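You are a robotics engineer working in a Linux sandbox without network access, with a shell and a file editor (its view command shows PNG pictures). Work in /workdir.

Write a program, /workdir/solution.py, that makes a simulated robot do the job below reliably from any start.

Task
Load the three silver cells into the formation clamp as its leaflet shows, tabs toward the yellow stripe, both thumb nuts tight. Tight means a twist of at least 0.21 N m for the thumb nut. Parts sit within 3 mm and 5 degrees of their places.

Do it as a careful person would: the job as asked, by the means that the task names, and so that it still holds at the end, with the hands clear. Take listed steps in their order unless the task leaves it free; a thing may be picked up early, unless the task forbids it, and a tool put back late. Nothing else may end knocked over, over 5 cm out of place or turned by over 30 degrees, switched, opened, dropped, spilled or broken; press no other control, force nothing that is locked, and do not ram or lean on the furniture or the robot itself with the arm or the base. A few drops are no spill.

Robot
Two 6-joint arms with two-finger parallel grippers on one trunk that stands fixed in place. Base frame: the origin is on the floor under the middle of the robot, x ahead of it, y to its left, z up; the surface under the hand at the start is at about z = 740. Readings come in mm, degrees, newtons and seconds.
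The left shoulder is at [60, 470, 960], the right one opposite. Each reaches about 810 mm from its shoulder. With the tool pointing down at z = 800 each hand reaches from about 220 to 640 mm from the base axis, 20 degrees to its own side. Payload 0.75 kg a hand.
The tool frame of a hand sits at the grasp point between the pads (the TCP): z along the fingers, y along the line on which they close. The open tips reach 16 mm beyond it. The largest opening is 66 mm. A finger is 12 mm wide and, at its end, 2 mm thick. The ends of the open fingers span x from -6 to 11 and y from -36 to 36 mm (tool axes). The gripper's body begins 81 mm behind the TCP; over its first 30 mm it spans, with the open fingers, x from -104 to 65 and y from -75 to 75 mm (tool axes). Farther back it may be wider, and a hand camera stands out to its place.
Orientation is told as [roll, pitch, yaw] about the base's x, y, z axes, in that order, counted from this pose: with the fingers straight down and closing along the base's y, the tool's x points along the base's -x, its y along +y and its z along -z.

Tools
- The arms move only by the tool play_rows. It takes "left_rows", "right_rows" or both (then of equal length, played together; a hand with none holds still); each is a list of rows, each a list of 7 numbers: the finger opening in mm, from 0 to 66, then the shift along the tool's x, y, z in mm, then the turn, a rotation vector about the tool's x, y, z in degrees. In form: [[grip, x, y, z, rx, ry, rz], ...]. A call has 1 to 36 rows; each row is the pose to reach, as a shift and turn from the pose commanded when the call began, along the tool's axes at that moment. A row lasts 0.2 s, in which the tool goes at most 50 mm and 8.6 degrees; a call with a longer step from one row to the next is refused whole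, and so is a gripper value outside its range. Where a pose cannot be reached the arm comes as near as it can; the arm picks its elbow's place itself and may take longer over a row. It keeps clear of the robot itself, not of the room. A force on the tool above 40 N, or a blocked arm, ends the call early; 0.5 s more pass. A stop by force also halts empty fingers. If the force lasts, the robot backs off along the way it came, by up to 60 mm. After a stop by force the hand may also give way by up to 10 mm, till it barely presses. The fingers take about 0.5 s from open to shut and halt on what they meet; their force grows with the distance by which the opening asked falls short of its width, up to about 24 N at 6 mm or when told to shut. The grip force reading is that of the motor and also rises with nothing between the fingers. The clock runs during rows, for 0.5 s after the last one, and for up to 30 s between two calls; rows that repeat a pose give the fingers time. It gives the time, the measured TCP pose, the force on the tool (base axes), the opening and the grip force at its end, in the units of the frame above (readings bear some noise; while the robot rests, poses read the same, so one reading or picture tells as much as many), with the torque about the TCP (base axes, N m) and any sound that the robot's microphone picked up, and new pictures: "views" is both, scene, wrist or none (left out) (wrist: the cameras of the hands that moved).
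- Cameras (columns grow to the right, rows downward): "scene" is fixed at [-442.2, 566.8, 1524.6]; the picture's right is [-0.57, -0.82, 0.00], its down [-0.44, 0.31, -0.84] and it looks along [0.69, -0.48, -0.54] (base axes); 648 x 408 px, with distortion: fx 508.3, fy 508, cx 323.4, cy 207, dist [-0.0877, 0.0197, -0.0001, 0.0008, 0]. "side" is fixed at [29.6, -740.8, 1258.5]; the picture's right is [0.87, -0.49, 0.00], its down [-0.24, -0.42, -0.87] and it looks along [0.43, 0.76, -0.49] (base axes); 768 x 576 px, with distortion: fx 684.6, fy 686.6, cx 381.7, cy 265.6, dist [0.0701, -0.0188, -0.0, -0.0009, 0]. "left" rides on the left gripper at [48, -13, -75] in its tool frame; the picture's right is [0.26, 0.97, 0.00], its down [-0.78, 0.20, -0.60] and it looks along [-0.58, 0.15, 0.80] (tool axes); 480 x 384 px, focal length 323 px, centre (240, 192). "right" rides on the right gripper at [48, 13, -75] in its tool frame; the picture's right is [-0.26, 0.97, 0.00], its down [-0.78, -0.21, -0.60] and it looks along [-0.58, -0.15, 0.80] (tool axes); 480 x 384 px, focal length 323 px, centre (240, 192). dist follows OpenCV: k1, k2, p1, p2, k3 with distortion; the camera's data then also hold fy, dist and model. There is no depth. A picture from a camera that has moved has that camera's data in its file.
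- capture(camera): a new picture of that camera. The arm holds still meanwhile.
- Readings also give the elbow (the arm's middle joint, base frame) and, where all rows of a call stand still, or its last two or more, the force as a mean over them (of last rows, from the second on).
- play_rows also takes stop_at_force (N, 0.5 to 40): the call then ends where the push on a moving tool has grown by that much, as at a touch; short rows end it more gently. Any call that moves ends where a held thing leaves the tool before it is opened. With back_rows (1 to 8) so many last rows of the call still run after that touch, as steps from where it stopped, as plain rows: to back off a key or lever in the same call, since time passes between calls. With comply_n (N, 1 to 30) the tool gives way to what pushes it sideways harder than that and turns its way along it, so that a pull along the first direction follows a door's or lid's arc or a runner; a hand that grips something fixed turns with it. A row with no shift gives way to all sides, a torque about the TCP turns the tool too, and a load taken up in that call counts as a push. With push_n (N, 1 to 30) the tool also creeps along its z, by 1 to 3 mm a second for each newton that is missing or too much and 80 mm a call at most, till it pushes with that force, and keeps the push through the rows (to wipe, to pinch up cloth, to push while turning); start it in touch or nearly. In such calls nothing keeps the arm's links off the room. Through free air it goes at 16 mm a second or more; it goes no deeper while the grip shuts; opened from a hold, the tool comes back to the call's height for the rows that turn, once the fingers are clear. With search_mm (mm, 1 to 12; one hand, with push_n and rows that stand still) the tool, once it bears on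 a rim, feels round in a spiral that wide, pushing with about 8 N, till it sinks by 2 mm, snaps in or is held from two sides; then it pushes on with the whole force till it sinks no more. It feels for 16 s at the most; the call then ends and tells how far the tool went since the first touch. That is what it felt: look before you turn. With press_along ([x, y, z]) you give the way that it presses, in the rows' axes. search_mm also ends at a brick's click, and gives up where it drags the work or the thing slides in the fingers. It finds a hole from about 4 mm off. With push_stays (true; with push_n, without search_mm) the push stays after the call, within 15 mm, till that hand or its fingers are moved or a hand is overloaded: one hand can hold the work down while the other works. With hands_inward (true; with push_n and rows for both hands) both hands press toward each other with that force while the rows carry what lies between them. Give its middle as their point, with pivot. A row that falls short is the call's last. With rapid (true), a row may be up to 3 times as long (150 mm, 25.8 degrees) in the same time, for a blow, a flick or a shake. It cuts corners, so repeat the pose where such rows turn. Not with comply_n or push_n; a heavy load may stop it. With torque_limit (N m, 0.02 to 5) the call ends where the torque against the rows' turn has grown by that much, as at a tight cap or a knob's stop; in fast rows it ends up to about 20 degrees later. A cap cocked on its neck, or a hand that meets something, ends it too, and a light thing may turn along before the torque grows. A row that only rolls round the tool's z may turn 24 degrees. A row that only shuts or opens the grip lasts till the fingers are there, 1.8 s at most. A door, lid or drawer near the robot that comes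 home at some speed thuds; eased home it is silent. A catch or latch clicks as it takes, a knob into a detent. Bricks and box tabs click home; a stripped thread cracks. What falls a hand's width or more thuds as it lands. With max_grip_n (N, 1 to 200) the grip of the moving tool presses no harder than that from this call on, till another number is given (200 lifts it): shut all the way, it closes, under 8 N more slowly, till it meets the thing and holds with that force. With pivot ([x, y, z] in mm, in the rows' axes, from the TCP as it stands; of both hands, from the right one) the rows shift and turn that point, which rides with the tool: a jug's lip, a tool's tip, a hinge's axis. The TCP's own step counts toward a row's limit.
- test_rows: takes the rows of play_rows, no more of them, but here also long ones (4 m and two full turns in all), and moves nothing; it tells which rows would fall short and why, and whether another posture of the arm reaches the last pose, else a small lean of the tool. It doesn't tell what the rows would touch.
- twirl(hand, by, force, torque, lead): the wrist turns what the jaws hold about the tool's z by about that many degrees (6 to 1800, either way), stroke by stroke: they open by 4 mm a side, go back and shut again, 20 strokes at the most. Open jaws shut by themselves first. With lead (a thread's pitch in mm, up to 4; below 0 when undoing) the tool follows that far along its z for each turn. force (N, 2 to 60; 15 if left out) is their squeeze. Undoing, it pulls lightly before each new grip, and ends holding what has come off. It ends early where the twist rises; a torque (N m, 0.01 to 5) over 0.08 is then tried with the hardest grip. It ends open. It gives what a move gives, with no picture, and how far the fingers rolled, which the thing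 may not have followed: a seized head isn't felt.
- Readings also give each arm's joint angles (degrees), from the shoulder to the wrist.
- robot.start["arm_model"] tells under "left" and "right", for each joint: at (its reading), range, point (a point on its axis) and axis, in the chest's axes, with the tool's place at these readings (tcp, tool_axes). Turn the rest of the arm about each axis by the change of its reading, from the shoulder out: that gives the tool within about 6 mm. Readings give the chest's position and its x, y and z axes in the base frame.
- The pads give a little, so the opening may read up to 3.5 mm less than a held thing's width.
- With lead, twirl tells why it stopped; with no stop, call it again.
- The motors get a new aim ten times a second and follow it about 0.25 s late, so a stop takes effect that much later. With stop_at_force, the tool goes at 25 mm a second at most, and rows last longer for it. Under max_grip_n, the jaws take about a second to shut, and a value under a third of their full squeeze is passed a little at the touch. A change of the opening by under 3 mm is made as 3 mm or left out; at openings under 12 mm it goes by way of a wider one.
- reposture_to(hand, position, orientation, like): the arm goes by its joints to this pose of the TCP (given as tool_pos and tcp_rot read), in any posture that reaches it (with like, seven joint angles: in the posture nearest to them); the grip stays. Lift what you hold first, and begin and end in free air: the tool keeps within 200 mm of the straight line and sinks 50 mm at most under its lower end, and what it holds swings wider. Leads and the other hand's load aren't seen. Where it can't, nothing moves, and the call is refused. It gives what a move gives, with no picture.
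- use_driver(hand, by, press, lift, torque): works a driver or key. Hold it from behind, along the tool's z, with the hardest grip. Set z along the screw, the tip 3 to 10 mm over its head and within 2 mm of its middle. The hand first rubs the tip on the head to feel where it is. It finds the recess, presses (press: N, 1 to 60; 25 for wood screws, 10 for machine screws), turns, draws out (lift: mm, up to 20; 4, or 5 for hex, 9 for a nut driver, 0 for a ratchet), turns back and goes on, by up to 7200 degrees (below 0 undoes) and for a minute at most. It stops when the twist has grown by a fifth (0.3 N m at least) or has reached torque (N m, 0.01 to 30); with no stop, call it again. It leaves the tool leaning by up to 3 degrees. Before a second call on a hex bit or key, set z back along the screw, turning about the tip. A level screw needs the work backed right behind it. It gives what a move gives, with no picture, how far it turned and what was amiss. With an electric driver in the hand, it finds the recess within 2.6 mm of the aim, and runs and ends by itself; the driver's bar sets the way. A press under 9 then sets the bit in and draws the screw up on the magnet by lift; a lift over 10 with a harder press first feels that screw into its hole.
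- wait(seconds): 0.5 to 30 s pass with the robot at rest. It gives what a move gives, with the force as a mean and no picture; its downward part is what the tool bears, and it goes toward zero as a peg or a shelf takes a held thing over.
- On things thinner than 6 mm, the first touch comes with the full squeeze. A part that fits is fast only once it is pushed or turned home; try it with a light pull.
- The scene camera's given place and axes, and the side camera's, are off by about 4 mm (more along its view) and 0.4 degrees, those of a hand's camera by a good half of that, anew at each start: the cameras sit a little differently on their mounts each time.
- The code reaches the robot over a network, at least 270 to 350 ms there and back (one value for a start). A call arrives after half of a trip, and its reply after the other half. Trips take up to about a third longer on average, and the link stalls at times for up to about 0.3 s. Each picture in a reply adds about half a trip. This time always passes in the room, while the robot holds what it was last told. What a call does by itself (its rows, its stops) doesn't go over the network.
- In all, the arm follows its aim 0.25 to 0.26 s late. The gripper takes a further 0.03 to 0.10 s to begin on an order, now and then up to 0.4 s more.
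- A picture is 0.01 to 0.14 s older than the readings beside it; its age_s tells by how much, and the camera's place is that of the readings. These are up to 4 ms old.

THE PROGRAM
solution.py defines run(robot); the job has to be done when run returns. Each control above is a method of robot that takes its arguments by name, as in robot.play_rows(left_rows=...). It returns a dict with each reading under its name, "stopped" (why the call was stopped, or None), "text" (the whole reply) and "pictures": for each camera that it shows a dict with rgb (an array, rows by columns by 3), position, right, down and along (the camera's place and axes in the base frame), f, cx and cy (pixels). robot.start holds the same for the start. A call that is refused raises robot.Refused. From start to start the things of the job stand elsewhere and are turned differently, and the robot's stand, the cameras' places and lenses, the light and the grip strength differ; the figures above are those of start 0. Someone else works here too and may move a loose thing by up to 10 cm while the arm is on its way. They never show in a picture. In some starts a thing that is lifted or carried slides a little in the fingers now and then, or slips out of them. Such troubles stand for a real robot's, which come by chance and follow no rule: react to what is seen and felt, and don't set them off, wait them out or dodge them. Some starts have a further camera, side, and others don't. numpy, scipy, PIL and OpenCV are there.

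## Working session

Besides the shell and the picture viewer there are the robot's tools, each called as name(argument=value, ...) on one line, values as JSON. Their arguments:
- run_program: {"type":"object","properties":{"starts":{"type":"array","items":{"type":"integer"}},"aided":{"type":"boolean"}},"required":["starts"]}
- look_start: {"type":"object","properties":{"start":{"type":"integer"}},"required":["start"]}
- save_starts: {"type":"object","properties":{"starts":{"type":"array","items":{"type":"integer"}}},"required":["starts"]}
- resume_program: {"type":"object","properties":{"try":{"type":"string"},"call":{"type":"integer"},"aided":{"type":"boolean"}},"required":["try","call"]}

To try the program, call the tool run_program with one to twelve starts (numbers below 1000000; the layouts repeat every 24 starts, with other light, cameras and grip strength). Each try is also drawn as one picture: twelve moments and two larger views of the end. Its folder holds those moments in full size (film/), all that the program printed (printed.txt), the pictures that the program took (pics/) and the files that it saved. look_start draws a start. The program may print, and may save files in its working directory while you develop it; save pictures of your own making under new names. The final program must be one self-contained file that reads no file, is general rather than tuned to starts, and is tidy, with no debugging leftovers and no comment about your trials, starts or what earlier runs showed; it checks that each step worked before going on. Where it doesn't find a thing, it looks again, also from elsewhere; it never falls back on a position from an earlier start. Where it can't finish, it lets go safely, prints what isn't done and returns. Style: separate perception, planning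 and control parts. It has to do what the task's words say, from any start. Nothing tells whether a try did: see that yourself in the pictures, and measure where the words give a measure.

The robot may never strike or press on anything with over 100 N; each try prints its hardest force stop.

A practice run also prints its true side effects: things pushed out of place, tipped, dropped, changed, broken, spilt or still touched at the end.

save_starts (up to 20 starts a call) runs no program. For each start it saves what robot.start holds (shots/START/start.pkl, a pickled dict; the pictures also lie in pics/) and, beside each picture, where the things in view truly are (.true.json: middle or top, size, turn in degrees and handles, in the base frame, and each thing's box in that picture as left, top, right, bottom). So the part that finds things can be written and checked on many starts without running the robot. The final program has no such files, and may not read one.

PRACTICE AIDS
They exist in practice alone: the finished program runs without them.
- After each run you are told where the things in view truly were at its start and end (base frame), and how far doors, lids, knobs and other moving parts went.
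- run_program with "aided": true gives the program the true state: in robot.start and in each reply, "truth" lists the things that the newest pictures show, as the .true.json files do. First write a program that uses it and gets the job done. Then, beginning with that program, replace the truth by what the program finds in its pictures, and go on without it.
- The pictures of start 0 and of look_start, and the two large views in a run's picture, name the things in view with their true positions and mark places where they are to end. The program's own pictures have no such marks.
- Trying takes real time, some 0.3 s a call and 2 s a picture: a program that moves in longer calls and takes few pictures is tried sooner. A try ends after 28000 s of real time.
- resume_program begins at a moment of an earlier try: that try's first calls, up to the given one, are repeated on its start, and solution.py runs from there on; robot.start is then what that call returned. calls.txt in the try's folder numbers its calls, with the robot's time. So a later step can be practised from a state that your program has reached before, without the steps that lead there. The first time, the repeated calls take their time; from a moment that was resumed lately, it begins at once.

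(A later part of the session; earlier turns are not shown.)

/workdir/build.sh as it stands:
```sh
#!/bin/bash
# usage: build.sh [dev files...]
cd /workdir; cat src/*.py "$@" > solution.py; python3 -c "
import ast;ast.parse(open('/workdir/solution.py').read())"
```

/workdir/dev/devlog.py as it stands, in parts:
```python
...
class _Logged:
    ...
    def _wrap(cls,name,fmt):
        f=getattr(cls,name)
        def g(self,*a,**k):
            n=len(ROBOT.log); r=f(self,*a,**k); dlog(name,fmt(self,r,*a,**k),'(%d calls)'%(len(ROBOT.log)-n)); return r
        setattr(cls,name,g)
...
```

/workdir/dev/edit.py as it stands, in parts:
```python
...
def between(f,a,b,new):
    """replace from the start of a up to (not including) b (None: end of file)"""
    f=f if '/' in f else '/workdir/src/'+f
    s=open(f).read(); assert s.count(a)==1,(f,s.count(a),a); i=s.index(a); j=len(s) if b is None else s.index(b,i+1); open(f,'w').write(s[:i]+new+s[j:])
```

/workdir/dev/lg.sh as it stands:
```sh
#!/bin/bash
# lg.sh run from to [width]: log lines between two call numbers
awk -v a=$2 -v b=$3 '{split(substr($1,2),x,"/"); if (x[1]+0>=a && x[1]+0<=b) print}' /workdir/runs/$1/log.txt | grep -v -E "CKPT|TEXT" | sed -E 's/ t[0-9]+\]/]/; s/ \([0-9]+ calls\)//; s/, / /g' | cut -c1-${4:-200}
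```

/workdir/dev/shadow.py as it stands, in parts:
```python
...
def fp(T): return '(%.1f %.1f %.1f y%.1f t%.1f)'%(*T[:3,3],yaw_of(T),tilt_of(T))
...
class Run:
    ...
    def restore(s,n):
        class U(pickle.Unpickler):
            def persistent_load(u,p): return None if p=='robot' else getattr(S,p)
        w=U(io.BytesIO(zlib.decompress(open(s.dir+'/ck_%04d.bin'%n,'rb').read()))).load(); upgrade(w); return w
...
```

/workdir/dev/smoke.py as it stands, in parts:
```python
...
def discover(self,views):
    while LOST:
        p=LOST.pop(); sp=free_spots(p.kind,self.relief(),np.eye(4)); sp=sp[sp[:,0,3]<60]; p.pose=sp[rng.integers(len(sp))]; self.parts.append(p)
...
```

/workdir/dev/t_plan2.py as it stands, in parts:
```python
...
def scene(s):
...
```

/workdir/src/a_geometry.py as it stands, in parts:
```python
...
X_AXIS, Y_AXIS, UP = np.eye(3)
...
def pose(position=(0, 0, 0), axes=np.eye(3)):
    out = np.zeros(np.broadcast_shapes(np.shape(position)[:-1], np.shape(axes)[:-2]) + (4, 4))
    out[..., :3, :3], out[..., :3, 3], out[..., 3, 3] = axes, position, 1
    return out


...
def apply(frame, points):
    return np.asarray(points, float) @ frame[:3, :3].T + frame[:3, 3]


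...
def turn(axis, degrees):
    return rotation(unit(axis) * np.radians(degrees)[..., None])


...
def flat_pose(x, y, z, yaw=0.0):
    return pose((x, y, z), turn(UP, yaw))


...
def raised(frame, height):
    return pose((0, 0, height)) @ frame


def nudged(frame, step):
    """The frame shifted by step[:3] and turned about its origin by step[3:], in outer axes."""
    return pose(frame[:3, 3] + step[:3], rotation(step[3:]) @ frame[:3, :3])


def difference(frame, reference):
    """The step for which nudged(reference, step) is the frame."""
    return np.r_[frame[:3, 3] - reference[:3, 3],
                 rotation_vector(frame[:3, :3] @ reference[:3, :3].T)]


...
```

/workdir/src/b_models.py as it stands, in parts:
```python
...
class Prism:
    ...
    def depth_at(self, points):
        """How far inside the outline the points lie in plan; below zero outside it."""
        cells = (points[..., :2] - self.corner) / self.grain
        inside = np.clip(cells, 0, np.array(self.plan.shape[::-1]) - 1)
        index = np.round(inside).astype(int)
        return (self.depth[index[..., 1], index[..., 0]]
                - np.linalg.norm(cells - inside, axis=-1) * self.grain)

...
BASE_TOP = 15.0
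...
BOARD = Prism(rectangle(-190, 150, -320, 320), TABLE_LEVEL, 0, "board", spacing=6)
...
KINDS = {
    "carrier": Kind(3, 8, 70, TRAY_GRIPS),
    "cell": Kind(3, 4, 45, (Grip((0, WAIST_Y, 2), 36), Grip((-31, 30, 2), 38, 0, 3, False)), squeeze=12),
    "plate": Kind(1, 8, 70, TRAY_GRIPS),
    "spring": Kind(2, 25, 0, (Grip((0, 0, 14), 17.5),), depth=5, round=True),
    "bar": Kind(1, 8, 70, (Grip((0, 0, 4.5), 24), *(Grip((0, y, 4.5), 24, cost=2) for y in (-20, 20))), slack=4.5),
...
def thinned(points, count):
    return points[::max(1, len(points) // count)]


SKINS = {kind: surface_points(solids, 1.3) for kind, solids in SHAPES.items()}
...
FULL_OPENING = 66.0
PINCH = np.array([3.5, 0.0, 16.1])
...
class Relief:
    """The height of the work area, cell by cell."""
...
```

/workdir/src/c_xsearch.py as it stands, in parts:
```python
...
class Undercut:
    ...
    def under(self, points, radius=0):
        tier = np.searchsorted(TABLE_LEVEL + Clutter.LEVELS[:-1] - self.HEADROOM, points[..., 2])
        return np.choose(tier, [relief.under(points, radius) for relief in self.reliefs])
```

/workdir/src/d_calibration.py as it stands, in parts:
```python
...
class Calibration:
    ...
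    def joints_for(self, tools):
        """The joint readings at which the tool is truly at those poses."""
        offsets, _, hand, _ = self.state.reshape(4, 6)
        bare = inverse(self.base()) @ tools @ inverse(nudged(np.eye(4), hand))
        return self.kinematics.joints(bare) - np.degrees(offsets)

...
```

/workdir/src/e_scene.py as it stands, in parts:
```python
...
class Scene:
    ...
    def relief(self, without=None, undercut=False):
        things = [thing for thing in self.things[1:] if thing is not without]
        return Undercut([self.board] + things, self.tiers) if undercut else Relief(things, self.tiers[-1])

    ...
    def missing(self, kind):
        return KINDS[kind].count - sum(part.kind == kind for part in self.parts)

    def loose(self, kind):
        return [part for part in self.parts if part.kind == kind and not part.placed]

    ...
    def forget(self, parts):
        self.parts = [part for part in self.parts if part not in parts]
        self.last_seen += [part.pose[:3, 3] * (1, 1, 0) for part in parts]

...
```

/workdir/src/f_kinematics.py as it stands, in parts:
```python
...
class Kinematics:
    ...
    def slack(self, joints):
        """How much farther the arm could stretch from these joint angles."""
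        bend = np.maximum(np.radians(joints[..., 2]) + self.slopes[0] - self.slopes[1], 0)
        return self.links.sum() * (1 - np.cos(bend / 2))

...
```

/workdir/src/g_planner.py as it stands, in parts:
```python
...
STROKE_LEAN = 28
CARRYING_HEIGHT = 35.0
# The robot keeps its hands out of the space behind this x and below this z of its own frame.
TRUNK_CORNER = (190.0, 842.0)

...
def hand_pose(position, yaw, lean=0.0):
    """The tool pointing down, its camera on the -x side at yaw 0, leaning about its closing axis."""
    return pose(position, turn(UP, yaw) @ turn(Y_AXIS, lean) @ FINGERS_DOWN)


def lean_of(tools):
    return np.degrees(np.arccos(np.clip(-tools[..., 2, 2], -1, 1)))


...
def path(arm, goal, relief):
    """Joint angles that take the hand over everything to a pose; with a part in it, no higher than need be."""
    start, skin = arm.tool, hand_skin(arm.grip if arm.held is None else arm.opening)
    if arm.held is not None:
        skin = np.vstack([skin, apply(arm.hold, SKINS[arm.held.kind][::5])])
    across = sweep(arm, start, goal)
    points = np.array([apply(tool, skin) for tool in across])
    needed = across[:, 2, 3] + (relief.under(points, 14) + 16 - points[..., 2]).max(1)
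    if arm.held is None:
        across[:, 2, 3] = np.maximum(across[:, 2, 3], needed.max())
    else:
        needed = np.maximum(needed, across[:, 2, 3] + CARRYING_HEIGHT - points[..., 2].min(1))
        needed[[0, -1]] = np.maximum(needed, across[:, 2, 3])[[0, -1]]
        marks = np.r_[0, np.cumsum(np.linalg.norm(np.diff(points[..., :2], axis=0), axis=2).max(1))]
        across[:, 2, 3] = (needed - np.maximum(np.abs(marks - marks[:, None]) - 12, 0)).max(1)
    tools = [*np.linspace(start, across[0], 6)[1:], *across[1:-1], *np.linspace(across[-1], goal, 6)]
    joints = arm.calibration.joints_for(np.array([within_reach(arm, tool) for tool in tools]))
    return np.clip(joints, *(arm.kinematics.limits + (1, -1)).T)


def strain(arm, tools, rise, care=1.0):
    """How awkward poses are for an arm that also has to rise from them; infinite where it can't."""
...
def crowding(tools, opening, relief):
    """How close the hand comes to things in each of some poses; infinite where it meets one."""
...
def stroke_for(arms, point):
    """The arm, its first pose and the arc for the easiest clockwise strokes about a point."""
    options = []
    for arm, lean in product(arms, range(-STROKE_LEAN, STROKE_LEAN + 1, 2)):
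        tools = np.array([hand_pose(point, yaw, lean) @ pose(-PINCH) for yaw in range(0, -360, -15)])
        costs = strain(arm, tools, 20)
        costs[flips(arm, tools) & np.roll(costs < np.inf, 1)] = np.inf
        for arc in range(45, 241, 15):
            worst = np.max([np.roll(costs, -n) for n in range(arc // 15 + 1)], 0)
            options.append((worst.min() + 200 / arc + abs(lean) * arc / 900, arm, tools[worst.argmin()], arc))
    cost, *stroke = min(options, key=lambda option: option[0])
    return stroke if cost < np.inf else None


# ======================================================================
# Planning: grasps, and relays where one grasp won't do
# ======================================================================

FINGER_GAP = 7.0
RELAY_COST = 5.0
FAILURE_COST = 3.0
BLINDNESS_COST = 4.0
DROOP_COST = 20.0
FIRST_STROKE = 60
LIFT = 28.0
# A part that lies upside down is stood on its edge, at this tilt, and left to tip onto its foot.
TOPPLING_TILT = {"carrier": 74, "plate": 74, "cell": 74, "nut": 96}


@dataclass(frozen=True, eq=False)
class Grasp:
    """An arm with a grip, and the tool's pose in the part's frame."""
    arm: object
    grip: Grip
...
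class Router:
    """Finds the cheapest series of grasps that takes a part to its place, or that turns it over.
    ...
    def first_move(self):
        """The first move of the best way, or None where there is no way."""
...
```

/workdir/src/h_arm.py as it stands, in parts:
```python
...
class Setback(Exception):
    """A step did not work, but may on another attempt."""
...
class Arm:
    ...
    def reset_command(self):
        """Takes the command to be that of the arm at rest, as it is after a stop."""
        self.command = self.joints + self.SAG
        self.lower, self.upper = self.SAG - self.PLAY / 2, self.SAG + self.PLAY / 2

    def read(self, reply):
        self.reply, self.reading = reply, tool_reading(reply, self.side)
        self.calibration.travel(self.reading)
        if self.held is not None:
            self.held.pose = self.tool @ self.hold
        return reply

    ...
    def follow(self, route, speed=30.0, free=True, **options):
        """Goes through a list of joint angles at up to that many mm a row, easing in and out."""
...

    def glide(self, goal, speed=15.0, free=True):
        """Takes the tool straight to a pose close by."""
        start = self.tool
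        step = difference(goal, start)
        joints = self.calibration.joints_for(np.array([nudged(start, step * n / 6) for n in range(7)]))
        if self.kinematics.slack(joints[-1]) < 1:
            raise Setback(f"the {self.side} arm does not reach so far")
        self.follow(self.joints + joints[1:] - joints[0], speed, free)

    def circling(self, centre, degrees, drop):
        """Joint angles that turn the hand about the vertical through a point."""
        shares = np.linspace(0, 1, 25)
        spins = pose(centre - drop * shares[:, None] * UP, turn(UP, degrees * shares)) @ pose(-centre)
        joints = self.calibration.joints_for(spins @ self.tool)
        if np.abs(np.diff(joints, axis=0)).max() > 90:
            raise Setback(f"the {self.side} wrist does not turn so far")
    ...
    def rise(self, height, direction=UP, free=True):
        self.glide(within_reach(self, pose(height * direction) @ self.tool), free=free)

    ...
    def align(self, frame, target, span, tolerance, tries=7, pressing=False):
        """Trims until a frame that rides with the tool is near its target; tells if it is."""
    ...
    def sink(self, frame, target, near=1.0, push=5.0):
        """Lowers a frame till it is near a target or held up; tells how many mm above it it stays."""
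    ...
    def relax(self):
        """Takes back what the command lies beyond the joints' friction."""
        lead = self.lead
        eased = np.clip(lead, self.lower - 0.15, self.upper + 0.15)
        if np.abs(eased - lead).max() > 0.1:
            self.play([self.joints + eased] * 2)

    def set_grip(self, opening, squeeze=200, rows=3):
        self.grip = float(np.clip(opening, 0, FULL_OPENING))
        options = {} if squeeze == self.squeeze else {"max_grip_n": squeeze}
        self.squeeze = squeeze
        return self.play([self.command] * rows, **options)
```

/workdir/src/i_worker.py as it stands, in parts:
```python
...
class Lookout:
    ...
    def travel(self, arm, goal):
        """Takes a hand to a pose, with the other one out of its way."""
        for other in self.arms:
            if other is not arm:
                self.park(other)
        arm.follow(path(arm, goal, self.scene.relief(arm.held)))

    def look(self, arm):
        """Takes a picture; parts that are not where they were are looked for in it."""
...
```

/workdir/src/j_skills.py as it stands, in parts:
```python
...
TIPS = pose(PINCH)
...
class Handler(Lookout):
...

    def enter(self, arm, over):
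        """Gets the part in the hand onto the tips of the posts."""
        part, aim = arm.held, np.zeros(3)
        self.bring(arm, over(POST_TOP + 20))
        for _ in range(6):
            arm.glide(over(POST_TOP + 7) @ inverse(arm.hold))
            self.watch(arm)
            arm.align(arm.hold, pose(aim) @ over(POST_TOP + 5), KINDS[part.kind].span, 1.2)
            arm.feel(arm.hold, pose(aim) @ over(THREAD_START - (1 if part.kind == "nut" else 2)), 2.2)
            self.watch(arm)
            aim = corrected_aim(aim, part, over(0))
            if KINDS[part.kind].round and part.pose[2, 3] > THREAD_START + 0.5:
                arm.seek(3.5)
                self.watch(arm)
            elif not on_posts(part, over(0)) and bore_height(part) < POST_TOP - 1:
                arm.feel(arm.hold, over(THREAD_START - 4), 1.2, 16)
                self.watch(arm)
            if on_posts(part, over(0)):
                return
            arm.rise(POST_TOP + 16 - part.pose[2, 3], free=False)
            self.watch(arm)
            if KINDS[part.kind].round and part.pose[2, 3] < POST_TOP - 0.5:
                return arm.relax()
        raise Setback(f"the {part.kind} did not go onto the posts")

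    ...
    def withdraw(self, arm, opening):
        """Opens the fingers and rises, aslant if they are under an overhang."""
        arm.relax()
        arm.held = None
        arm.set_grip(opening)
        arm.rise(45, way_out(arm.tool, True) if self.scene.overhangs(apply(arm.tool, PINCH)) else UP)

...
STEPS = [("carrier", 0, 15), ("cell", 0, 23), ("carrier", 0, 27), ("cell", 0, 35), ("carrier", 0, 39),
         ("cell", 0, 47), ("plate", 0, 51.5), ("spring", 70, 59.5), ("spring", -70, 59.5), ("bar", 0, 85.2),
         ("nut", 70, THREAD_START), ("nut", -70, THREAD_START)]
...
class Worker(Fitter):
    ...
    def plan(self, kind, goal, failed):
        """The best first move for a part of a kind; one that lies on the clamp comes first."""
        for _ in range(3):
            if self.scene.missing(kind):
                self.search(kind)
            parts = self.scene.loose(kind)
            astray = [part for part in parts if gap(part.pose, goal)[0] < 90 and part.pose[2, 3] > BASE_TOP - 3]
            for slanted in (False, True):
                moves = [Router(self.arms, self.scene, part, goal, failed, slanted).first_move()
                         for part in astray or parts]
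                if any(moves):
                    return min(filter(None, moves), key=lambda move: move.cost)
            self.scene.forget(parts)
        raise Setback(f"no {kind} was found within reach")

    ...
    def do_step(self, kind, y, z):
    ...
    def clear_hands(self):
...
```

```bash
cd /workdir && dev/lg.sh 042_start119 400 445 220; ls runs/042_start119/ck_*; dev/lg.sh 042_start116 312 335 220
```

```text
[400/137]   held 28/31 change [0.3 0.0 -0.1] [0.2 0.6 0.0] open 16.3
[400/137] look r (-3 -72 114) corr -0.2 -0.2 0.0 bas 103/122 pla 83/106 bar 54/63 spr 28/31 | bas(0.5 0.0 -0.1 y-0.1 t0.1) pla(0.8 0.8 51.5 y0.0 t0.2) spr(-2.2 -72.2 106.5 y89.9 t0.2)
[402/137] align True [-0.7 -0.4 1.5] [0.2 -0.7 -0.0]
[403/137] feel [-0.0 0.3 2.0] [0.2 -0.7 -0.0] z=99.0 F=[-3.1 -3.0 1.0]
[404/138]   held 23/32 change [1.1 0.3 -1.6] [-0.2 7.4 0.0] open 16.3
[404/138] look r (-0 -70 107) corr -0.0 0.2 0.1 bas 95/107 pla 73/90 bar 55/64 spr 23/32 | bas(0.5 -0.1 -0.1 y-0.1 t0.1) pla(0.8 0.6 51.5 y0.0 t0.2)
[405/138] STOPPED play_rows stopped in row 3 (right hand): it sank and bears again or is held from two sides; the commanded pose is now the measured one
[406/139]   held 23/25 change [-1.3 -0.2 0.4] [-0.7 -9.3 -0.2] open 16.3
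[406/139] look r (1 -70 69) corr -0.1 -0.0 -0.2 bas 96/112 pla 49/52 bar 56/65 spr 23/25 | bas(0.6 0.0 -0.0 y-0.1 t0.1) pla(0.7 0.6 51.4 y0.3 t0.1)
[407/139] feel [1.7 0.2 4.7] [0.3 0.1 -0.4] z=61.2 F=[-0.3 -0.7 9.2]
[408/140]   held 22/24 change [-0.3 0.0 -0.2] [-0.1 -1.2 -0.0] open 16.3
[408/140] look r (2 -70 68) corr -0.1 0.1 0.0 bas 101/116 pla 48/52 bar 57/66 spr 22/24 | bas(0.7 0.0 -0.0 y-0.1 t0.1) pla(0.7 0.4 51.4 y0.4 t0.1)
[410/140] set_grip (31.5,) -> 31.4 f=0.1
[410/140] align True [0.6 -0.1 -0.0] [-0.0 -0.0 -0.0]
[411/140] glide [-1.0 -0.5 -1.0] [-0.2 0.4 -0.3]
[412/141] look r (1 -71 97) corr 0.1 -0.2 0.2 boa 24/24 bas 142/181 pla 68/84 bar 88/97 spr 56/57 | bas(0.6 -0.2 -0.0 y-0.1 t0.1) pla(0.8 0.7 51.4 y0.2 t0.1)
[412/141] plan === bar right grip(0 0 4.5) lean 0 skew 0 cost 1.0 final True (-145.7 -0.2 -0.3 y-0.1 t0.6) -> (0.6 -0.2 85.2 y-0.1 t0.0)
[414/142] look r (-145 0 45) corr -0.2 -0.1 -0.0 boa 25/27 bas 60/60 bar 63/71 | bas(1.0 -0.2 0.1 y-0.1 t0.1)
[415/142] glide [-0.3 0.4 -1.0] [0.2 0.2 -0.0]
[416/143] look r (-145 1 14) corr -0.1 -0.0 0.3 bar 60/68 | 
[416/143] align True [-0.4 -0.1 -0.7] [0.2 0.1 0.1]
[417/143] glide [-0.7 0.1 0.3] [0.1 0.1 0.1]
[418/143] sink [1.1 -0.2 0.7] [-0.0 -0.4 -0.1] z=1.4 F=[-0.4 -2.1 5.5]
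[419/143] set_grip (0 200) -> 23.0 f=33.2
[420/143] glide [-2.0 0.6 0.0] [-0.0 0.1 -0.1]
[421/144]   held 82/95 change [0.8 -0.2 -0.1] [-0.4 -0.5 -0.2] open 23.0
[421/144] look r (-147 2 30) corr -0.1 0.0 0.4 bas 43/43 bar 82/95 | bas(1.2 -0.1 0.1 y-0.2 t0.1) bar(-146.3 1.0 28.2 y-0.1 t0.6)
[422/144] STOPPED play_rows stopped in row 7 (right hand): the held thing left the tool; the commanded pose is now the measured one
[422/144] !!! SETBACK something slipped out of the right hand
[423/144] set_grip (np.float64(38.0),) -> 38.1 f=0.0
[424/144] glide [-0.2 1.1 -2.9] [-0.0 0.4 0.2]
[425/145] look r (-37 -1 158) corr 0.6 -0.4 0.6 boa 73/73 bas 124/167 pla 120/123 spr 41/48 car 11/33 | bas(1.2 -0.3 0.1 y-0.0 t0.1) pla(1.5 0.5 51.5 y-0.0 t0.1) spr(1.2 70.6 59.9 y149.8 t0.2)
[425/145] discover 1.0s 
[425/145] recover !!! recovered
[427/146] look r (-109 15 141) corr 0.6 -0.3 0.1 boa 33/33 bas 170/208 pla 97/102 car 11/32 | bas(0.8 -0.3 0.1 y-0.3 t0.1) pla(1.6 0.6 51.5 y0.0 t0.2)
[429/147] look r (-99 -41 140) corr 0.1 -0.2 0.1 boa 54/54 bas 160/211 pla 122/131 spr 53/60 car 40/65 | bas(1.0 -0.3 0.1 y-0.2 t0.1) pla(1.4 0.4 51.5 y0.0 t0.2) spr(1.1 70.6 59.9 y149.5 t0.2) car(0.4 0.7 15.5 y-0.0 t0.2
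[431/148] look r (-57 -77 136) corr 0.1 -0.3 0.2 boa 75/76 bas 205/294 pla 132/136 spr 58/58 spr 50/59 car 57/64 | bas(1.0 -0.4 0.1 y-0.1 t0.1) pla(1.2 0.4 51.5 y0.0 t0.2) spr(1.4 -69.5 59.6 y89.8 t0.1) spr(0.9 70.8 59.9
[431/148] discover 0.8s bar(-72.8 -0.7 2.0 y179.9 t28.8) 219/454
[433/149] look r (-145 18 138) corr 0.1 0.1 0.3 boa 48/48 bas 95/117 pla 115/122 spr 33/33 car 16/45 | bas(0.7 -0.3 0.1 y-0.2 t0.1) pla(1.6 0.6 51.5 y-0.0 t0.2) spr(1.4 -69.9 59.8 y89.8 t0.1)
[435/150] look r (-138 -40 141) corr 0.1 -0.4 0.3 boa 74/74 bas 214/283 pla 98/107 spr 50/60 car 35/50 | bas(0.9 -0.2 0.2 y-0.1 t0.1) pla(1.5 0.5 51.5 y-0.0 t0.3) spr(1.0 70.7 59.9 y149.3 t0.1) car(-0.1 0.7 15.4 y-0.0 t0
[437/151] look r (-91 -74 139) corr -0.2 -0.1 0.1 boa 68/68 bas 201/294 pla 97/102 spr 59/59 spr 24/28 car 42/58 | bas(0.8 -0.2 0.2 y-0.0 t0.1) pla(1.1 0.4 51.5 y-0.0 t0.3) spr(1.3 -69.5 59.8 y89.9 t0.2) car(0.6 0.6 15.4
[437/151] discover 0.7s bar(-74.5 -0.6 0.1 y179.9 t0.0) 205/425
[439/152] look r (-148 16 139) corr 0.0 -0.1 0.2 boa 49/49 bas 90/121 pla 115/122 spr 35/35 car 16/46 | bas(0.6 -0.2 0.2 y-0.1 t0.1) pla(1.4 0.6 51.5 y0.0 t0.3) spr(1.3 -69.8 59.9 y89.9 t0.3)
[441/153] look r (-138 -38 139) corr 0.2 -0.0 -0.0 boa 73/73 bas 213/281 pla 97/105 spr 58/60 car 37/47 | bas(0.8 -0.1 0.2 y-0.1 t0.1) pla(1.4 0.5 51.5 y0.0 t0.3) spr(0.9 70.6 60.0 y149.4 t0.2) car(-0.1 0.8 15.3 y0.1 t0.
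[443/154] look r (-92 -74 139) corr -0.3 -0.3 0.2 boa 68/68 bas 201/297 pla 99/102 spr 59/59 spr 26/28 car 43/57 | bas(0.8 -0.2 0.2 y-0.0 t0.1) pla(1.0 0.4 51.6 y-0.0 t0.3) spr(1.2 -69.5 60.0 y89.9 t0.4) spr(0.9 70.4 59.
[443/154] discover 0.7s bar(-74.6 -0.6 0.1 y179.9 t0.0) 202/423
[443/154] !!! SETBACK no bar was found within reach
[443/154] Traceback (most recent call last):
runs/042_start119/ck_0032.bin
runs/042_start119/ck_0094.bin
runs/042_start119/ck_0119.bin
runs/042_start119/ck_0200.bin
runs/042_start119/ck_0227.bin
runs/042_start119/ck_0301.bin
runs/042_start119/ck_0322.bin
runs/042_start119/ck_0357.bin
runs/042_start119/ck_0385.bin
runs/042_start119/ck_0412.bin
[312/107] align True [-0.1 0.8 -1.1] [-1.2 -0.1 -0.0]
[313/107] glide [2.1 1.2 1.2] [-0.1 -0.3 0.1]
[314/107] sink [-0.1 0.7 -0.1] [0.1 0.0 -0.3] z=5.5 F=[-2.2 0.0 2.6]
[315/107] set_grip (0 12) -> 35.3 f=9.7
[316/107] glide [1.6 -0.5 4.0] [0.1 -0.3 -0.1]
[317/108]   held 78/84 change [-0.2 -0.0 -0.5] [0.1 -0.3 -0.4] open 35.3
[317/108] look r (-10 -188 38) corr 0.1 0.0 0.4 bas 63/83 car 22/36 cel 78/84 pla 16/35 | bas(0.5 0.6 -0.5 y-0.1 t0.2) cel(-10.3 -176.0 40.1 y0.2 t1.3)
[319/109]   held 76/83 change [0.2 0.1 -0.1] [0.3 0.0 -0.0] open 35.3
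[319/109] look r (-1 -9 79) corr 0.2 -0.2 -0.1 boa 50/51 bas 65/81 cel 76/83 pla 68/71 | bas(0.4 0.6 -0.5 y-0.0 t0.2) cel(-1.0 2.8 81.1 y-0.1 t0.4)
[320/109] glide [-0.8 -0.9 0.3] [0.1 -0.0 0.0]
[321/110]   held 78/84 change [0.0 0.0 -0.4] [-0.0 0.4 0.1] open 35.3
[321/110] look r (-0 -12 55) corr 0.0 0.0 -0.3 bas 72/98 cel 78/84 pla 42/45 car 60/60 | bas(0.3 0.5 -0.5 y-0.1 t0.2) cel(-0.2 0.0 57.5 y-0.3 t0.4) car(0.6 0.4 39.6 y-0.2 t0.1)
[324/110] align True [-0.8 0.0 -1.6] [0.0 0.7 0.1]
[325/111]   held 73/84 change [-0.0 -0.0 0.1] [-0.1 0.0 0.0] open 35.3
[325/111] look r (-0 -11 50) corr -0.1 -0.0 0.2 bas 65/98 cel 73/84 pla 36/40 car 63/64 | bas(0.3 0.6 -0.5 y-0.2 t0.2) cel(-0.3 0.5 52.5 y-0.1 t0.8) car(0.6 0.4 39.6 y-0.2 t0.1)
[325/111] align True [-0.9 0.1 -1.5] [-0.0 0.8 0.1]
[326/111] STOPPED play_rows stopped in row 17 (right hand): the force on the tool passed its limit at 40 N (the readings are from after the stop); the commanded pose is now the measured one
[326/111] feel [1.0 -0.5 3.6] [0.1 0.5 -0.1] z=47.6 F=[-6.1 -4.1 -0.4]
[327/112]   held 69/80 change [-0.2 -0.4 -4.2] [-3.4 -4.1 2.7] open 35.6
[327/112] look r (1 -11 45) corr -0.0 0.4 0.1 bas 62/94 cel 69/80 pla 35/37 car 52/54 | bas(0.3 0.6 -0.5 y-0.3 t0.2) cel(2.0 0.5 51.9 y-3.0 t5.7) car(0.6 -0.5 39.6 y-0.2 t0.1)
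[328/112] glide [-2.2 -0.7 -2.3] [-0.3 0.4 0.2]
[329/112] glide [0.2 0.7 -2.4] [0.2 0.2 -0.1]
[330/113]   held 79/84 change [1.5 0.3 -0.9] [-1.8 -0.7 -0.6] open 35.6
[330/113] look r (1 -12 49) corr 0.0 0.3 0.1 bas 71/83 cel 79/84 pla 42/45 car 54/55 | bas(0.4 0.5 -0.5 y-0.1 t0.2) cel(-0.1 -1.5 55.8 y0.2 t2.2) car(0.6 -0.7 39.6 y-0.3 t0.1)
[330/113] align True [-0.1 -0.3 1.8] [0.8 2.1 0.5]
[331/114]   held 78/84 change [0.0 -0.0 -0.1] [-0.5 0.1 -0.0] open 35.6
[331/114] look r (0 -12 49) corr -0.0 0.1 -0.0 bas 69/83 cel 78/84 pla 42/45 car 54/55 | bas(0.4 0.4 -0.5 y-0.2 t0.1) cel(-0.2 -1.4 55.8 y0.1 t2.6) car(0.7 -0.8 39.7 y-0.3 t0.1)
[331/114] align True [-0.1 -0.2 1.8] [0.6 2.6 0.5]
[332/114] feel [0.1 0.9 2.9] [-0.2 1.0 0.3] z=46.9 F=[6.6 4.5 5.3]
[333/115]   held 80/81 change [-0.1 -0.1 -0.7] [0.1 -0.7 -0.8] open 35.6
[333/115] look r (1 -11 40) corr 0.1 -0.2 -0.0 bas 63/71 cel 80/81 pla 38/43 car 63/64 | bas(0.3 0.5 -0.5 y-0.1 t0.2) cel(0.1 -0.3 47.6 y0.7 t1.0) car(0.6 -0.6 39.7 y0.0 t0.1)
[335/115] set_grip (50.0,) -> 50.5 f=0.0
[335/115] align True [-0.3 -0.8 -0.0] [-0.0 -0.0 -0.0]
```

```bash
cd /workdir && dev/lg.sh 042_start118 834 856 200; echo; dev/lg.sh 041_start103 786 806 200; echo;  dev/lg.sh 042_start118 736 752 200
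```

```text
[835/246] set_grip (46.0,) -> 45.6 f=0.0
[835/246] align True [-0.1 -0.9 -1.3] [-0.0 -0.0 -0.0]
[836/246] swing_back 238 h=92.1 tips [-1.5 1.0 4.2]
[837/247] look r (-5 35 97) corr 0.5 0.3 0.4 boa 30/30 bas 80/84 car 30/42 pla 71/76 bar 14/31 nut 91/93 | bas(-27.6 -32.6 0.0 y-20.6 t0.1) car(-28.2 -32.4 15.3 y-20.7 t0.7) pla(-27.5 -31.5 51.8 y-20.
[838/247] align True [-0.4 0.5 -0.2] [0.1 -0.1 0.2]
[839/247] set_grip (0 200) -> 28.6 f=29.1
[840/247] screw (80.0 38)[0.13] -> 79 False tips [-0.6 0.8 5.3] tw=0.21 open 28.6
[841/247] screw (80.0 38)[0.13] -> 80 False tips [1.0 0.7 4.7] tw=0.24 open 28.6
[842/247] STOPPED play_rows stopped in row 13 (right hand): the held thing left the tool; the commanded pose is now the measured one
[842/247] !!! SETBACK something slipped out of the right hand
[843/247] set_grip (46.0,) -> 45.6 f=0.1
[844/247] glide [-1.1 0.0 -4.5] [-0.2 0.5 0.4]
[846/248] look r (-148 3 186) corr 1.5 -0.9 0.4 boa 59/59 bas 136/198 car 5/28 pla 79/87 bar 80/98 spr 29/30 nut 88/93 | bas(-27.4 -32.5 0.1 y-20.2 t0.0) pla(-27.9 -31.7 51.7 y-20.1 t0.1) bar(-29.9 -3
[848/249] look r (-136 -64 185) corr 0.5 -0.6 0.9 boa 92/92 bas 195/282 car 44/52 pla 109/116 bar 87/105 spr 23/23 spr 23/24 nut 88/93 nut 43/47 | bas(-27.9 -32.7 0.1 y-19.9 t0.1) car(-28.2 -32.5 15.3
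[850/250] look r (-86 -104 180) corr 0.3 -0.4 0.4 boa 92/94 bas 173/254 car 33/35 pla 121/125 bar 77/80 nut 85/93 nut 83/93 | bas(-28.1 -32.5 0.1 y-20.0 t0.1) car(-28.3 -32.7 15.4 y-20.4 t0.7) pla(-28
[850/250] find_clamp !!! (-27.9 -32.5 0.2 y-20.0 t0.1)
[850/250] stroke_for ('right' '(-7.6 32.8 114.2 y0.0 t180.0)' 240)
[855/250] idle_twist 0.119
[856/251] look r (-3 35 121) corr 1.0 -0.5 0.9 boa 30/30 bas 92/99 car 33/49 pla 91/93 bar 37/41 nut 88/93 | bas(-28.1 -32.6 0.2 y-20.0 t0.1) car(-28.6 -32.7 15.5 y-20.1 t0.6) pla(-28.0 -31.7 51.6 y-1

[787/195] set_grip (46.0,) -> 46.4 f=0.0
[787/195] align True [1.2 -1.0 -1.6] [-0.0 -0.0 -0.0]
[788/195] swing_back 240 h=91.3 tips [0.6 -1.5 4.9]
[789/196] look r (-0 -72 97) corr -0.4 -0.2 0.4 boa 33/33 bas 14/16 car 8/34 pla 65/65 bar 50/55 nut 86/93 | pla(-0.0 0.3 51.9 y0.3 t0.2) bar(0.5 0.2 84.9 y-179.6 t0.3) nut(-0.9 -70.2 90.8 y0.0 t0.1)
[790/196] align True [-0.6 -0.9 0.3] [1.4 -0.4 0.2]
[791/196] set_grip (0 200) -> 28.2 f=24.7
[792/196] screw (80.0 38)[0.13] -> 80 False tips [-0.2 0.8 5.8] tw=0.16 open 28.5
[793/196] screw (80.0 38)[0.13] -> 80 False tips [1.6 0.5 5.6] tw=0.19 open 28.5
[794/196] STOPPED play_rows stopped in row 14 (right hand): the held thing left the tool; the commanded pose is now the measured one
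[794/196] !!! SETBACK something slipped out of the right hand
[795/196] set_grip (46.0,) -> 46.4 f=0.1
[796/196] glide [-1.0 -0.6 -5.0] [-0.3 0.4 0.0]
[798/197] look r (-125 23 182) corr 0.8 -0.0 0.5 boa 44/44 bas 109/174 pla 76/84 bar 89/100 spr 17/17 spr 16/16 nut 56/59 nut 37/43 | bas(0.1 -0.0 -0.1 y-0.5 t0.0) pla(-0.3 0.6 51.8 y-0.0 t0.3) bar(0.
[800/198] look r (-116 -42 185) corr 0.8 0.3 0.1 boa 82/82 bas 194/271 pla 101/107 bar 69/88 spr 23/31 nut 91/93 | bas(0.1 -0.2 0.0 y-0.2 t0.1) pla(-0.4 0.5 51.8 y-0.3 t0.4) bar(0.1 0.2 84.7 y179.5 t0
[802/199] look r (-62 -86 180) corr 0.6 0.4 0.4 boa 94/95 bas 173/260 car 33/39 pla 116/117 bar 82/103 nut 90/93 nut 67/76 | bas(-0.2 -0.4 0.0 y-0.3 t0.1) car(-0.1 0.4 14.9 y0.1 t0.3) pla(-0.2 0.0 51.
[802/199] find_clamp !!! (-0.1 -0.3 0.1 y-0.3 t0.0)
[802/199] stroke_for ('right' '(-3.6 -71.1 113.5 y0.0 t180.0)' 240)

[736/232] screw (240.0 38)[] -> 240 False tips [0.8 -0.1 4.5] tw=0.20 open 28.6
[738/232] set_grip (46.0,) -> 45.6 f=0.0
[739/232] align True [-0.0 -0.1 -1.5] [-0.3 0.3 -0.0]
[740/232] swing_back 240 h=95.5 tips [-0.2 -0.4 2.9]
[741/233] look r (-67 -95 99) corr 0.1 0.0 0.1 boa 26/26 pla 32/32 bar 52/52 spr 20/21 nut 84/93 | pla(-35.9 -30.3 52.0 y-25.3 t0.1) bar(-36.7 -31.5 86.4 y-25.9 t0.4) nut(-66.8 -94.3 95.1 y0.0 t0.1)
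[741/233] align True [-0.3 -0.5 -2.2] [1.1 1.2 -0.4]
[742/233] set_grip (0 200) -> 28.6 f=29.2
[743/233] STOPPED play_rows stopped in row 30 (right hand): the held thing left the tool; the commanded pose is now the measured one
[743/233] !!! SETBACK something slipped out of the right hand
[744/233] set_grip (46.0,) -> 46.0 f=0.0
[745/233] glide [-1.8 -1.3 -1.7] [-0.3 0.2 0.5]
[747/234] look r (-158 6 179) corr -0.2 -0.0 -1.4 boa 63/63 bas 50/182 car 6/41 pla 44/89 bar 32/100 spr 31/33 nut 89/93 | bas(-35.0 -31.0 -0.1 y-25.6 t0.2) pla(-36.0 -31.1 52.0 y-25.3 t0.1) bar(-35.6
[749/235] look r (-148 -57 182) corr -3.6 1.6 0.1 boa 43/96 bas 182/271 pla 87/116 bar 50/97 spr 1/29 spr 25/26 nut 88/93 nut 11/49 | bas(-32.5 -32.1 0.2 y-22.4 t0.1) pla(-34.6 -31.6 52.2 y-24.2 t0.3)
[751/236] look r (-96 -95 182) corr -3.6 1.1 0.3 boa 63/94 bas 166/251 car 34/36 pla 87/122 bar 18/80 nut 61/67 nut 70/93 | bas(-32.5 -31.9 0.2 y-21.6 t0.1) car(-32.8 -31.9 15.4 y-22.2 t0.7) pla(-33.5
[751/236] find_clamp !!! (-32.2 -31.8 0.0 y-21.7 t0.0)
[751/236] stroke_for ('right' '(-62.3 -98.0 118.5 y0.0 t180.0)' 240)
```

```bash
cd /workdir && cat dev/edit.py && python3 - <<'E'
import sys; sys.path.insert(0,'dev')
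def sub(path,a,b):
    s=open(path).read(); assert s.count(a)==1,(s.count(a),a); open(path,'w').write(s.replace(a,b))
g='src/g_planner.py'
sub(g,'''    """Joint angles that take the hand over everything to a pose; with a part in it, no higher than need be."""''',
'''    """Joint angles that take the hand over everything to a pose; a part in it is carried low, in a single arch."""''')
sub(g,'''        across[:, 2, 3] = (needed - np.maximum(np.abs(marks - marks[:, None]) - 12, 0)).max(1)
''','''        ramps = (needed - np.maximum(np.abs(marks - marks[:, None]) - 20, 0)).max(1)
        across[:, 2, 3] = np.minimum(np.maximum.accumulate(ramps), np.maximum.accumulate(ramps[::-1])[::-1])
''')
sub(g,'''    cost, *stroke = min(options, key=lambda option: option[0])
    return stroke if cost < np.inf else None
''','''    cost, *stroke = min(options, key=lambda option: option[0])
    return stroke if cost < np.inf else None


def drag_for(arms, part, relief):
    """The arm, its pose and the shift with which shut fingers best draw a hemmed-in part into the open."""
    skin, middle = apply(part.pose, thinned(SKINS[part.kind], 800)), apply(part.pose, KINDS[part.kind].middle)
    contact = np.r_[middle[:2], Relief([part]).under(middle, 4)]
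    tools = np.array([hand_pose(contact, yaw, lean) @ pose(-PINCH)
                      for yaw in range(0, 360, 30) for lean in range(-20, 41, 15)])
    options = [(np.inf,)]
    for shift in DRAG_LENGTH * turn(UP, np.arange(0, 360, 15))[:, :, 0]:
        way = skin + np.linspace(0.2, 1, 5)[:, None, None] * shift
        if middle[2] > BASE_TOP + 10 or (relief.under(way, -2) > way[..., 2] + 3).any():
            continue
        hemmed = np.mean(relief.under(way[-1], 24) > 4) + np.mean(BOARD.depth_at(way[-1]) < 0)
        crowded = crowding(tools, 0, relief) + crowding(pose(shift) @ tools, 0, relief)
        for arm in arms:
            costs = strain(arm, tools, 30) + strain(arm, pose(shift) @ tools, 30) + crowded + 30 * hemmed
            options.append((costs.min(), arm, tools[costs.argmin()], shift))
    cost, *drag = min(options, key=lambda option: option[0])
    return drag if cost < np.inf else None
''')
sub(g,'''CARRYING_HEIGHT = 35.0
''','''CARRYING_HEIGHT = 35.0
DRAG_LENGTH = 35.0
''')
h='src/h_arm.py'
sub(h,'''    def glide(self, goal, speed=15.0, free=True):
        """Takes the tool straight to a pose close by."""
        start = self.tool
        step = difference(goal, start)
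        joints = self.calibration.joints_for(np.array([nudged(start, step * n / 6) for n in range(7)]))
        if self.kinematics.slack(joints[-1]) < 1:
            raise Setback(f"the {self.side} arm does not reach so far")
        self.follow(self.joints + joints[1:] - joints[0], speed, free)
''','''    def glide(self, goal, speed=15.0, free=True):
        """Takes the tool straight to a pose close by."""
        start = self.tool
        step = difference(goal, start)
        joints = self.calibration.joints_for(np.array([nudged(start, step * n / 6) for n in range(7)]))
        if self.kinematics.slack(joints[-1]) < 1:
            raise Setback(f"the {self.side} arm does not reach so far")
        self.follow(self.joints + joints[1:] - joints[0], speed, free)

    def wipe(self, shift, depth):
        """Draws the finger tips sideways by a shift, aiming so far into what they bear on."""
        tools = pose(np.linspace(0, 1, 7)[:, None] * shift - depth * UP) @ self.tool
        joints = self.calibration.joints_for(np.array([self.tool, *tools]))
        self.follow(self.joints + joints[1:] - joints[0], 4, free=False)
''')
j='src/j_skills.py'
sub(j,'''    def enter(self, arm, over):
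''','''    def draw_out(self, part):
        """Drags a part that no grasp fits into the open, with shut finger tips on its top."""
        found = drag_for(self.arms, part, self.scene.relief(part))
        if found is None:
            return
        arm, tool, shift = found
        try:
            arm.set_grip(0)
            self.travel(arm, raised(tool, 25))
            self.look(arm)
            arm.glide(raised(tool, 8))
            if arm.align(TIPS, raised(tool, 6) @ TIPS, 0, 2):
                arm.sink(TIPS, raised(tool, -4) @ TIPS)
                arm.wipe(shift, 5)
        except Setback as setback:
            print(f"{setback}; backing off")
        arm.relax()
        arm.rise(30)
        arm.set_grip(FULL_OPENING)

    def enter(self, arm, over):
''')
sub(j,'''        for _ in range(3):
            if self.scene.missing(kind):''','''        for attempt in range(5):
            if self.scene.missing(kind):''')
sub(j,'''            self.scene.forget(parts)
        raise Setback(f"no {kind} was''','''            if parts and 0 < attempt < 4:
                self.draw_out((astray or parts)[0])
            self.scene.forget(parts)
        raise Setback(f"no {kind} was''')
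E
./build.sh && cat > dev/t_drag.py <<'E'
import sys,time; sys.path.insert(0,'/workdir/dev')
from shadow import *
R=Run('042_start119'); w=R.restore(412)
bar=w.scene.loose('bar')[0]; bar.pose=flat_pose(-74.5,-0.6,0.1,179.9)
t=time.time(); r=drag_for(w.arms,bar,w.scene.relief(bar)); print(time.time()-t, r and (r[0].side,fp(r[1]),apply(r[1],PINCH),lean_of(r[1]),r[2]))
for p in [(46.2,10,0,0),(-20,107.2,0,90),(-20,-107.2,0,90),(-73,50,0,2),(-80,0,0,3)]:
    bar.pose=flat_pose(*p); t=time.time(); r=drag_for(w.arms,bar,w.scene.relief(bar)); 
    print(p,'%.1f'%(time.time()-t), r and (r[0].side,fp(r[1]),apply(r[1],PINCH),lean_of(r[1]),r[2]))
    g=flat_pose(0,0,85.2,0); m=Router(w.arms,w.scene,bar,g).first_move(); print('   before',m and m.cost)
    if r: bar.pose=pose(r[2])@bar.pose; m=Router(w.arms,w.scene,bar,g).first_move(); print('   after',m and m.cost)
E
python3 dev/t_drag.py
```

```text
def sub(f,a,b):
    f=f if '/' in f else '/workdir/src/'+f
    s=open(f).read(); assert s.count(a)==1,(f,s.count(a),a); open(f,'w').write(s.replace(a,b))
def between(f,a,b,new):
    """replace from the start of a up to (not including) b (None: end of file)"""
    f=f if '/' in f else '/workdir/src/'+f
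    s=open(f).read(); assert s.count(a)==1,(f,s.count(a),a); i=s.index(a); j=len(s) if b is None else s.index(b,i+1); open(f,'w').write(s[:i]+new+s[j:])
0.5020349025726318 ('right', '(-80.7 -0.6 23.3 y180.0 t170.0)', array([-74.5,  -0.6,   8.1]), np.float64(9.999999999990049), array([-24.75,  24.75,   0.  ]))
(46.2, 10, 0, 0) 0.6 None
   before None
(-20, 107.2, 0, 90) 0.2 ('left', '(-20.0 117.2 21.1 y90.0 t155.0)', array([-20. , 107.2,   8. ]), np.float64(24.99999999997499), array([24.75, 24.75,  0.  ]))
   before None
   after 8.359504132221678
(-20, -107.2, 0, 90) 0.2 ('right', '(-25.0 -115.8 21.1 y-120.0 t155.0)', array([ -20. , -107.2,    8. ]), np.float64(24.99999999997503), array([-35.,   0.,   0.]))
   before None
   after 3.0
(-73, 50, 0, 2) 0.2 ('right', '(-79.2 50.0 23.2 y180.0 t170.0)', array([-73.,  50.,   8.]), np.float64(9.999999999990049), array([-30.31,  17.5 ,   0.  ]))
   before None
   after 2.5
(-80, 0, 0, 3) 0.2 ('right', '(-86.2 0.0 23.2 y180.0 t170.0)', array([-80.,   0.,   8.]), np.float64(9.999999999990049), array([-24.75,  24.75,   0.  ]))
   before None
   after 2.6943177970909695
```

```bash
cd /workdir && cat dev/exp19.py; grep -n "^42[0-5]" runs/042_start119/calls.txt | cut -c1-200; python3 - <<'E'
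import sys,time; sys.path.insert(0,'/workdir/dev')
from shadow import *
R=Run('042_start119'); w=R.restore(412)
bar=w.scene.loose('bar')[0]; bar.pose=flat_pose(46.2,10,0,0); relief=w.scene.relief(bar)
skin=apply(bar.pose,thinned(SKINS['bar'],800)); way=skin+np.linspace(.2,1,5)[:,None,None]*np.array([35,0,0])
print((relief.under(way,-2)>way[...,2]+3).sum())
tools=np.array([hand_pose((46.2,10,8),yaw,lean)@pose(-PINCH) for yaw in range(0,360,30) for lean in range(-20,41,15)])
for arm in w.arms:
    print(arm.side); print(strain(arm,tools,30).reshape(12,5).T.round(1)); print(strain(arm,pose((35,0,0))@tools,30).reshape(12,5).T.round(1))
print(crowding(tools,0,relief).reshape(12,5).T)
E
```

```text
def run(robot):
    w=Worker(robot); out=[]
    for a in w.arms: w.go_uncalibrated(a,*PARKED)
    arm=w.arms[0]; K=arm.kinematics; rng=np.random.default_rng(0); n=0
    for trial in range(4000):
        y=rng.uniform(-380,150); z=rng.uniform(750,960); yaw=rng.uniform(-180,180); lean=rng.uniform(-35,40)
        tools=[hand_pose((x,y,z),yaw,lean) for x in np.linspace(440,150,30)]
        J=K.joints(np.array(tools)); lo,hi=K.limits.T
        ok=((J>lo+2)&(J<hi-2)).all(1)&(K.slack(J)>5)&(J[:,4]>10)
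        if not ok[:18].all() or np.abs(np.diff(J,axis=0))[:17].max()>20: continue
        m=30 if ok.all() else np.argmin(ok)
        cur=K.tool(arm.command); mid=[K.tool(arm.command+(J[0]-arm.command)*s) for s in (.2,.4,.6,.8)]
        steps=[inverse(cur)@T for T in mid+tools[:m]]
        rows=[[66.,*s[:3,3].tolist(),*np.degrees(rotation_vector(s[:3,:3])).tolist()] for s in steps]
        try: r=robot.test_rows(right_rows=rows)
        except robot.Refused as e: dlog('REF',e); continue
        out.append((np.array(tools[:m]),r['text'])); n+=1
        if n>=160: break
    _pickle.dump(out,open('probe.pkl','wb'))
420:420 965.8 s play_rows
421:421 966.1 s capture
422:422 969.5 s play_rows
423:423 971.2 s play_rows
424:424 973.7 s play_rows
425:425 974.1 s capture
0
right
[[2.5 2.5 2.5 2.5 3.8 inf inf inf inf inf inf 2.5]
 [0.6 0.4 0.4 0.9 1.9 3.4 inf inf inf inf 2.6 1.3]
 [inf inf inf inf 3.4 0.4 0.2 inf 0.2 0.2 1.8 inf]
 [inf inf inf inf inf 1.3 1.3 inf 1.3 1.3 2.7 inf]
 [inf inf inf inf inf 3.3 3.3 inf 3.3 3.3 inf inf]]
[[2.5 2.5 2.5 3.3 inf inf inf inf inf inf inf 4.8]
 [inf inf inf inf inf inf inf inf inf inf inf inf]
 [inf inf inf inf inf inf 1.5 inf 1.1 3.6 inf inf]
 [inf inf inf inf inf 2.3 1.3 inf 1.3 1.3 inf inf]
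 [inf inf inf inf inf 3.4 3.3 inf 3.3 3.3 inf inf]]
left
[[inf inf inf inf inf inf inf inf inf inf inf inf]
 [inf inf inf inf inf inf inf inf inf inf inf inf]
 [inf inf inf inf inf inf inf inf inf inf inf inf]
 [inf inf inf inf inf inf inf inf inf inf inf inf]
 [inf inf inf inf inf inf inf inf inf inf inf inf]]
[[inf inf inf inf inf inf inf inf inf inf inf inf]
 [inf inf inf inf inf inf inf inf inf inf inf inf]
 [inf inf inf inf inf inf inf inf inf inf inf inf]
 [inf inf inf inf inf inf inf inf inf inf inf inf]
 [inf inf inf inf inf inf inf inf inf inf inf inf]]
[[inf inf inf inf inf 2.5 1.  8.5 inf inf inf inf]
 [inf inf inf inf inf inf inf inf inf inf inf inf]
 [1.  inf inf inf inf inf inf inf inf inf inf 2.5]
 [1.  1.  inf inf inf inf inf inf inf inf inf 1. ]
 [0.  0.  1.5 inf inf inf inf inf inf inf 8.5 0. ]]
```

```bash
cd /workdir && python3 - <<'E'
import sys; sys.path.insert(0,'dev')
from edit import *
between('g_planner.py','def drag_for(','\n\n# ====','''def drag_for(arms, part, relief):
    """The arm, its pose and the shift with which shut fingers best draw a hemmed-in part into the open."""
    spec, skin = KINDS[part.kind], apply(part.pose, thinned(SKINS[part.kind], 800))
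    contacts = apply(part.pose, spec.middle + np.outer((0, -0.6, 0.6), spec.span * Y_AXIS))
    contacts[:, 2] = Relief([part]).under(contacts, 4)
    tools = np.array([hand_pose(contact, yaw, lean) @ pose(-PINCH)
                      for contact in contacts for yaw in range(0, 360, 15) for lean in range(-25, 46, 10)])
    starts = crowding(tools, 0, relief) + np.repeat((0, 4, 4), len(tools) // 3)
    options = [(np.inf,)]
    for shift in DRAG_LENGTH * turn(UP, np.arange(0, 360, 20))[:, :, 0]:
        way = skin + np.linspace(0.2, 1, 5)[:, None, None] * shift
        if skin[:, 2].min() > BASE_TOP + 2 or (relief.under(way, -2) > way[..., 2] + 3).any():
            continue
        hemmed = np.mean(relief.under(way[-1], 32) > 4) + np.mean(BOARD.depth_at(way[-1]) < 0)
        shared = starts + crowding(pose(shift) @ tools, 0, relief) + 30 * hemmed
        for arm in arms:
            costs = shared + strain(arm, tools, 30) + strain(arm, pose(shift) @ tools, 30)
            options.append((costs.min(), arm, tools[costs.argmin()], shift))
    cost, *drag = min(options, key=lambda option: option[0])
    return drag if cost < np.inf else None
''')
E
./build.sh && python3 dev/t_drag.py
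```

```text
1.346299409866333 ('right', '(-79.2 -1.9 23.8 y-165.0 t175.0)', array([-74.5,  -0.6,   8.1]), np.float64(4.9999999999948095), array([-32.89,  11.97,   0.  ]))
(46.2, 10, 0, 0) 1.2 ('right', '(49.8 -45.4 16.9 y-75.0 t135.0)', array([ 46.2, -32. ,   8. ]), np.float64(44.99999999995499), array([35.,  0.,  0.]))
   before None
   after 5.506063935306098
(-20, 107.2, 0, 90) 1.3 ('left', '(-22.0 114.5 22.6 y105.0 t165.0)', array([-20. , 107.2,   8. ]), np.float64(14.999999999985002), array([ 6.08, 34.47,  0.  ]))
   before None
   after 5.977402438270973
(-20, -107.2, 0, 90) 0.4 ('right', '(-22.0 -114.5 22.6 y-105.0 t165.0)', array([ -20. , -107.2,    8. ]), np.float64(14.999999999985002), array([-35.,   0.,   0.]))
   before None
   after 3.0
(-73, 50, 0, 2) 0.6 ('right', '(-80.5 50.0 22.6 y180.0 t165.0)', array([-73.,  50.,   8.]), np.float64(14.999999999985002), array([-35.,   0.,   0.]))
   before None
   after 2.02111695970458
(-80, 0, 0, 3) 0.7 ('right', '(-84.7 -1.3 23.7 y-165.0 t175.0)', array([-80.,   0.,   8.]), np.float64(4.9999999999948095), array([-32.89,  11.97,   0.  ]))
   before None
   after 1.0
```

```bash
cd /workdir && cat > dev/exp20.py <<'E'
_wrap(Arm,'wipe',lambda s,r,*a:'%s tips %s F=%s'%(a,apply(s.tool,PINCH).round(1).tolist(),s.reply[s.side+'_wrist_force']))
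def _run(robot):
    w=restore('/workdir/runs/042_start119/ck_0412.bin')
    arm=w.arms[0]; arm.read(robot.start); arm.reset_command(); arm.squeeze=200
    w.scene.forget(w.scene.loose('bar'))
    w.withdraw(arm,38); w.scene.discover([w.look(arm)])
    w.do_step(*STEPS[9]); w.clear_hands()
E
./build.sh dev/devlog.py && timeout 500 python3 dev/smoke.py 36 | tail -3; ./build.sh dev/devlog.py dev/exp20.py
```

```text
Done: the three cells are loaded and both thumb nuts are tight.
cpu 29
sim 1541 s, real 31 s
```

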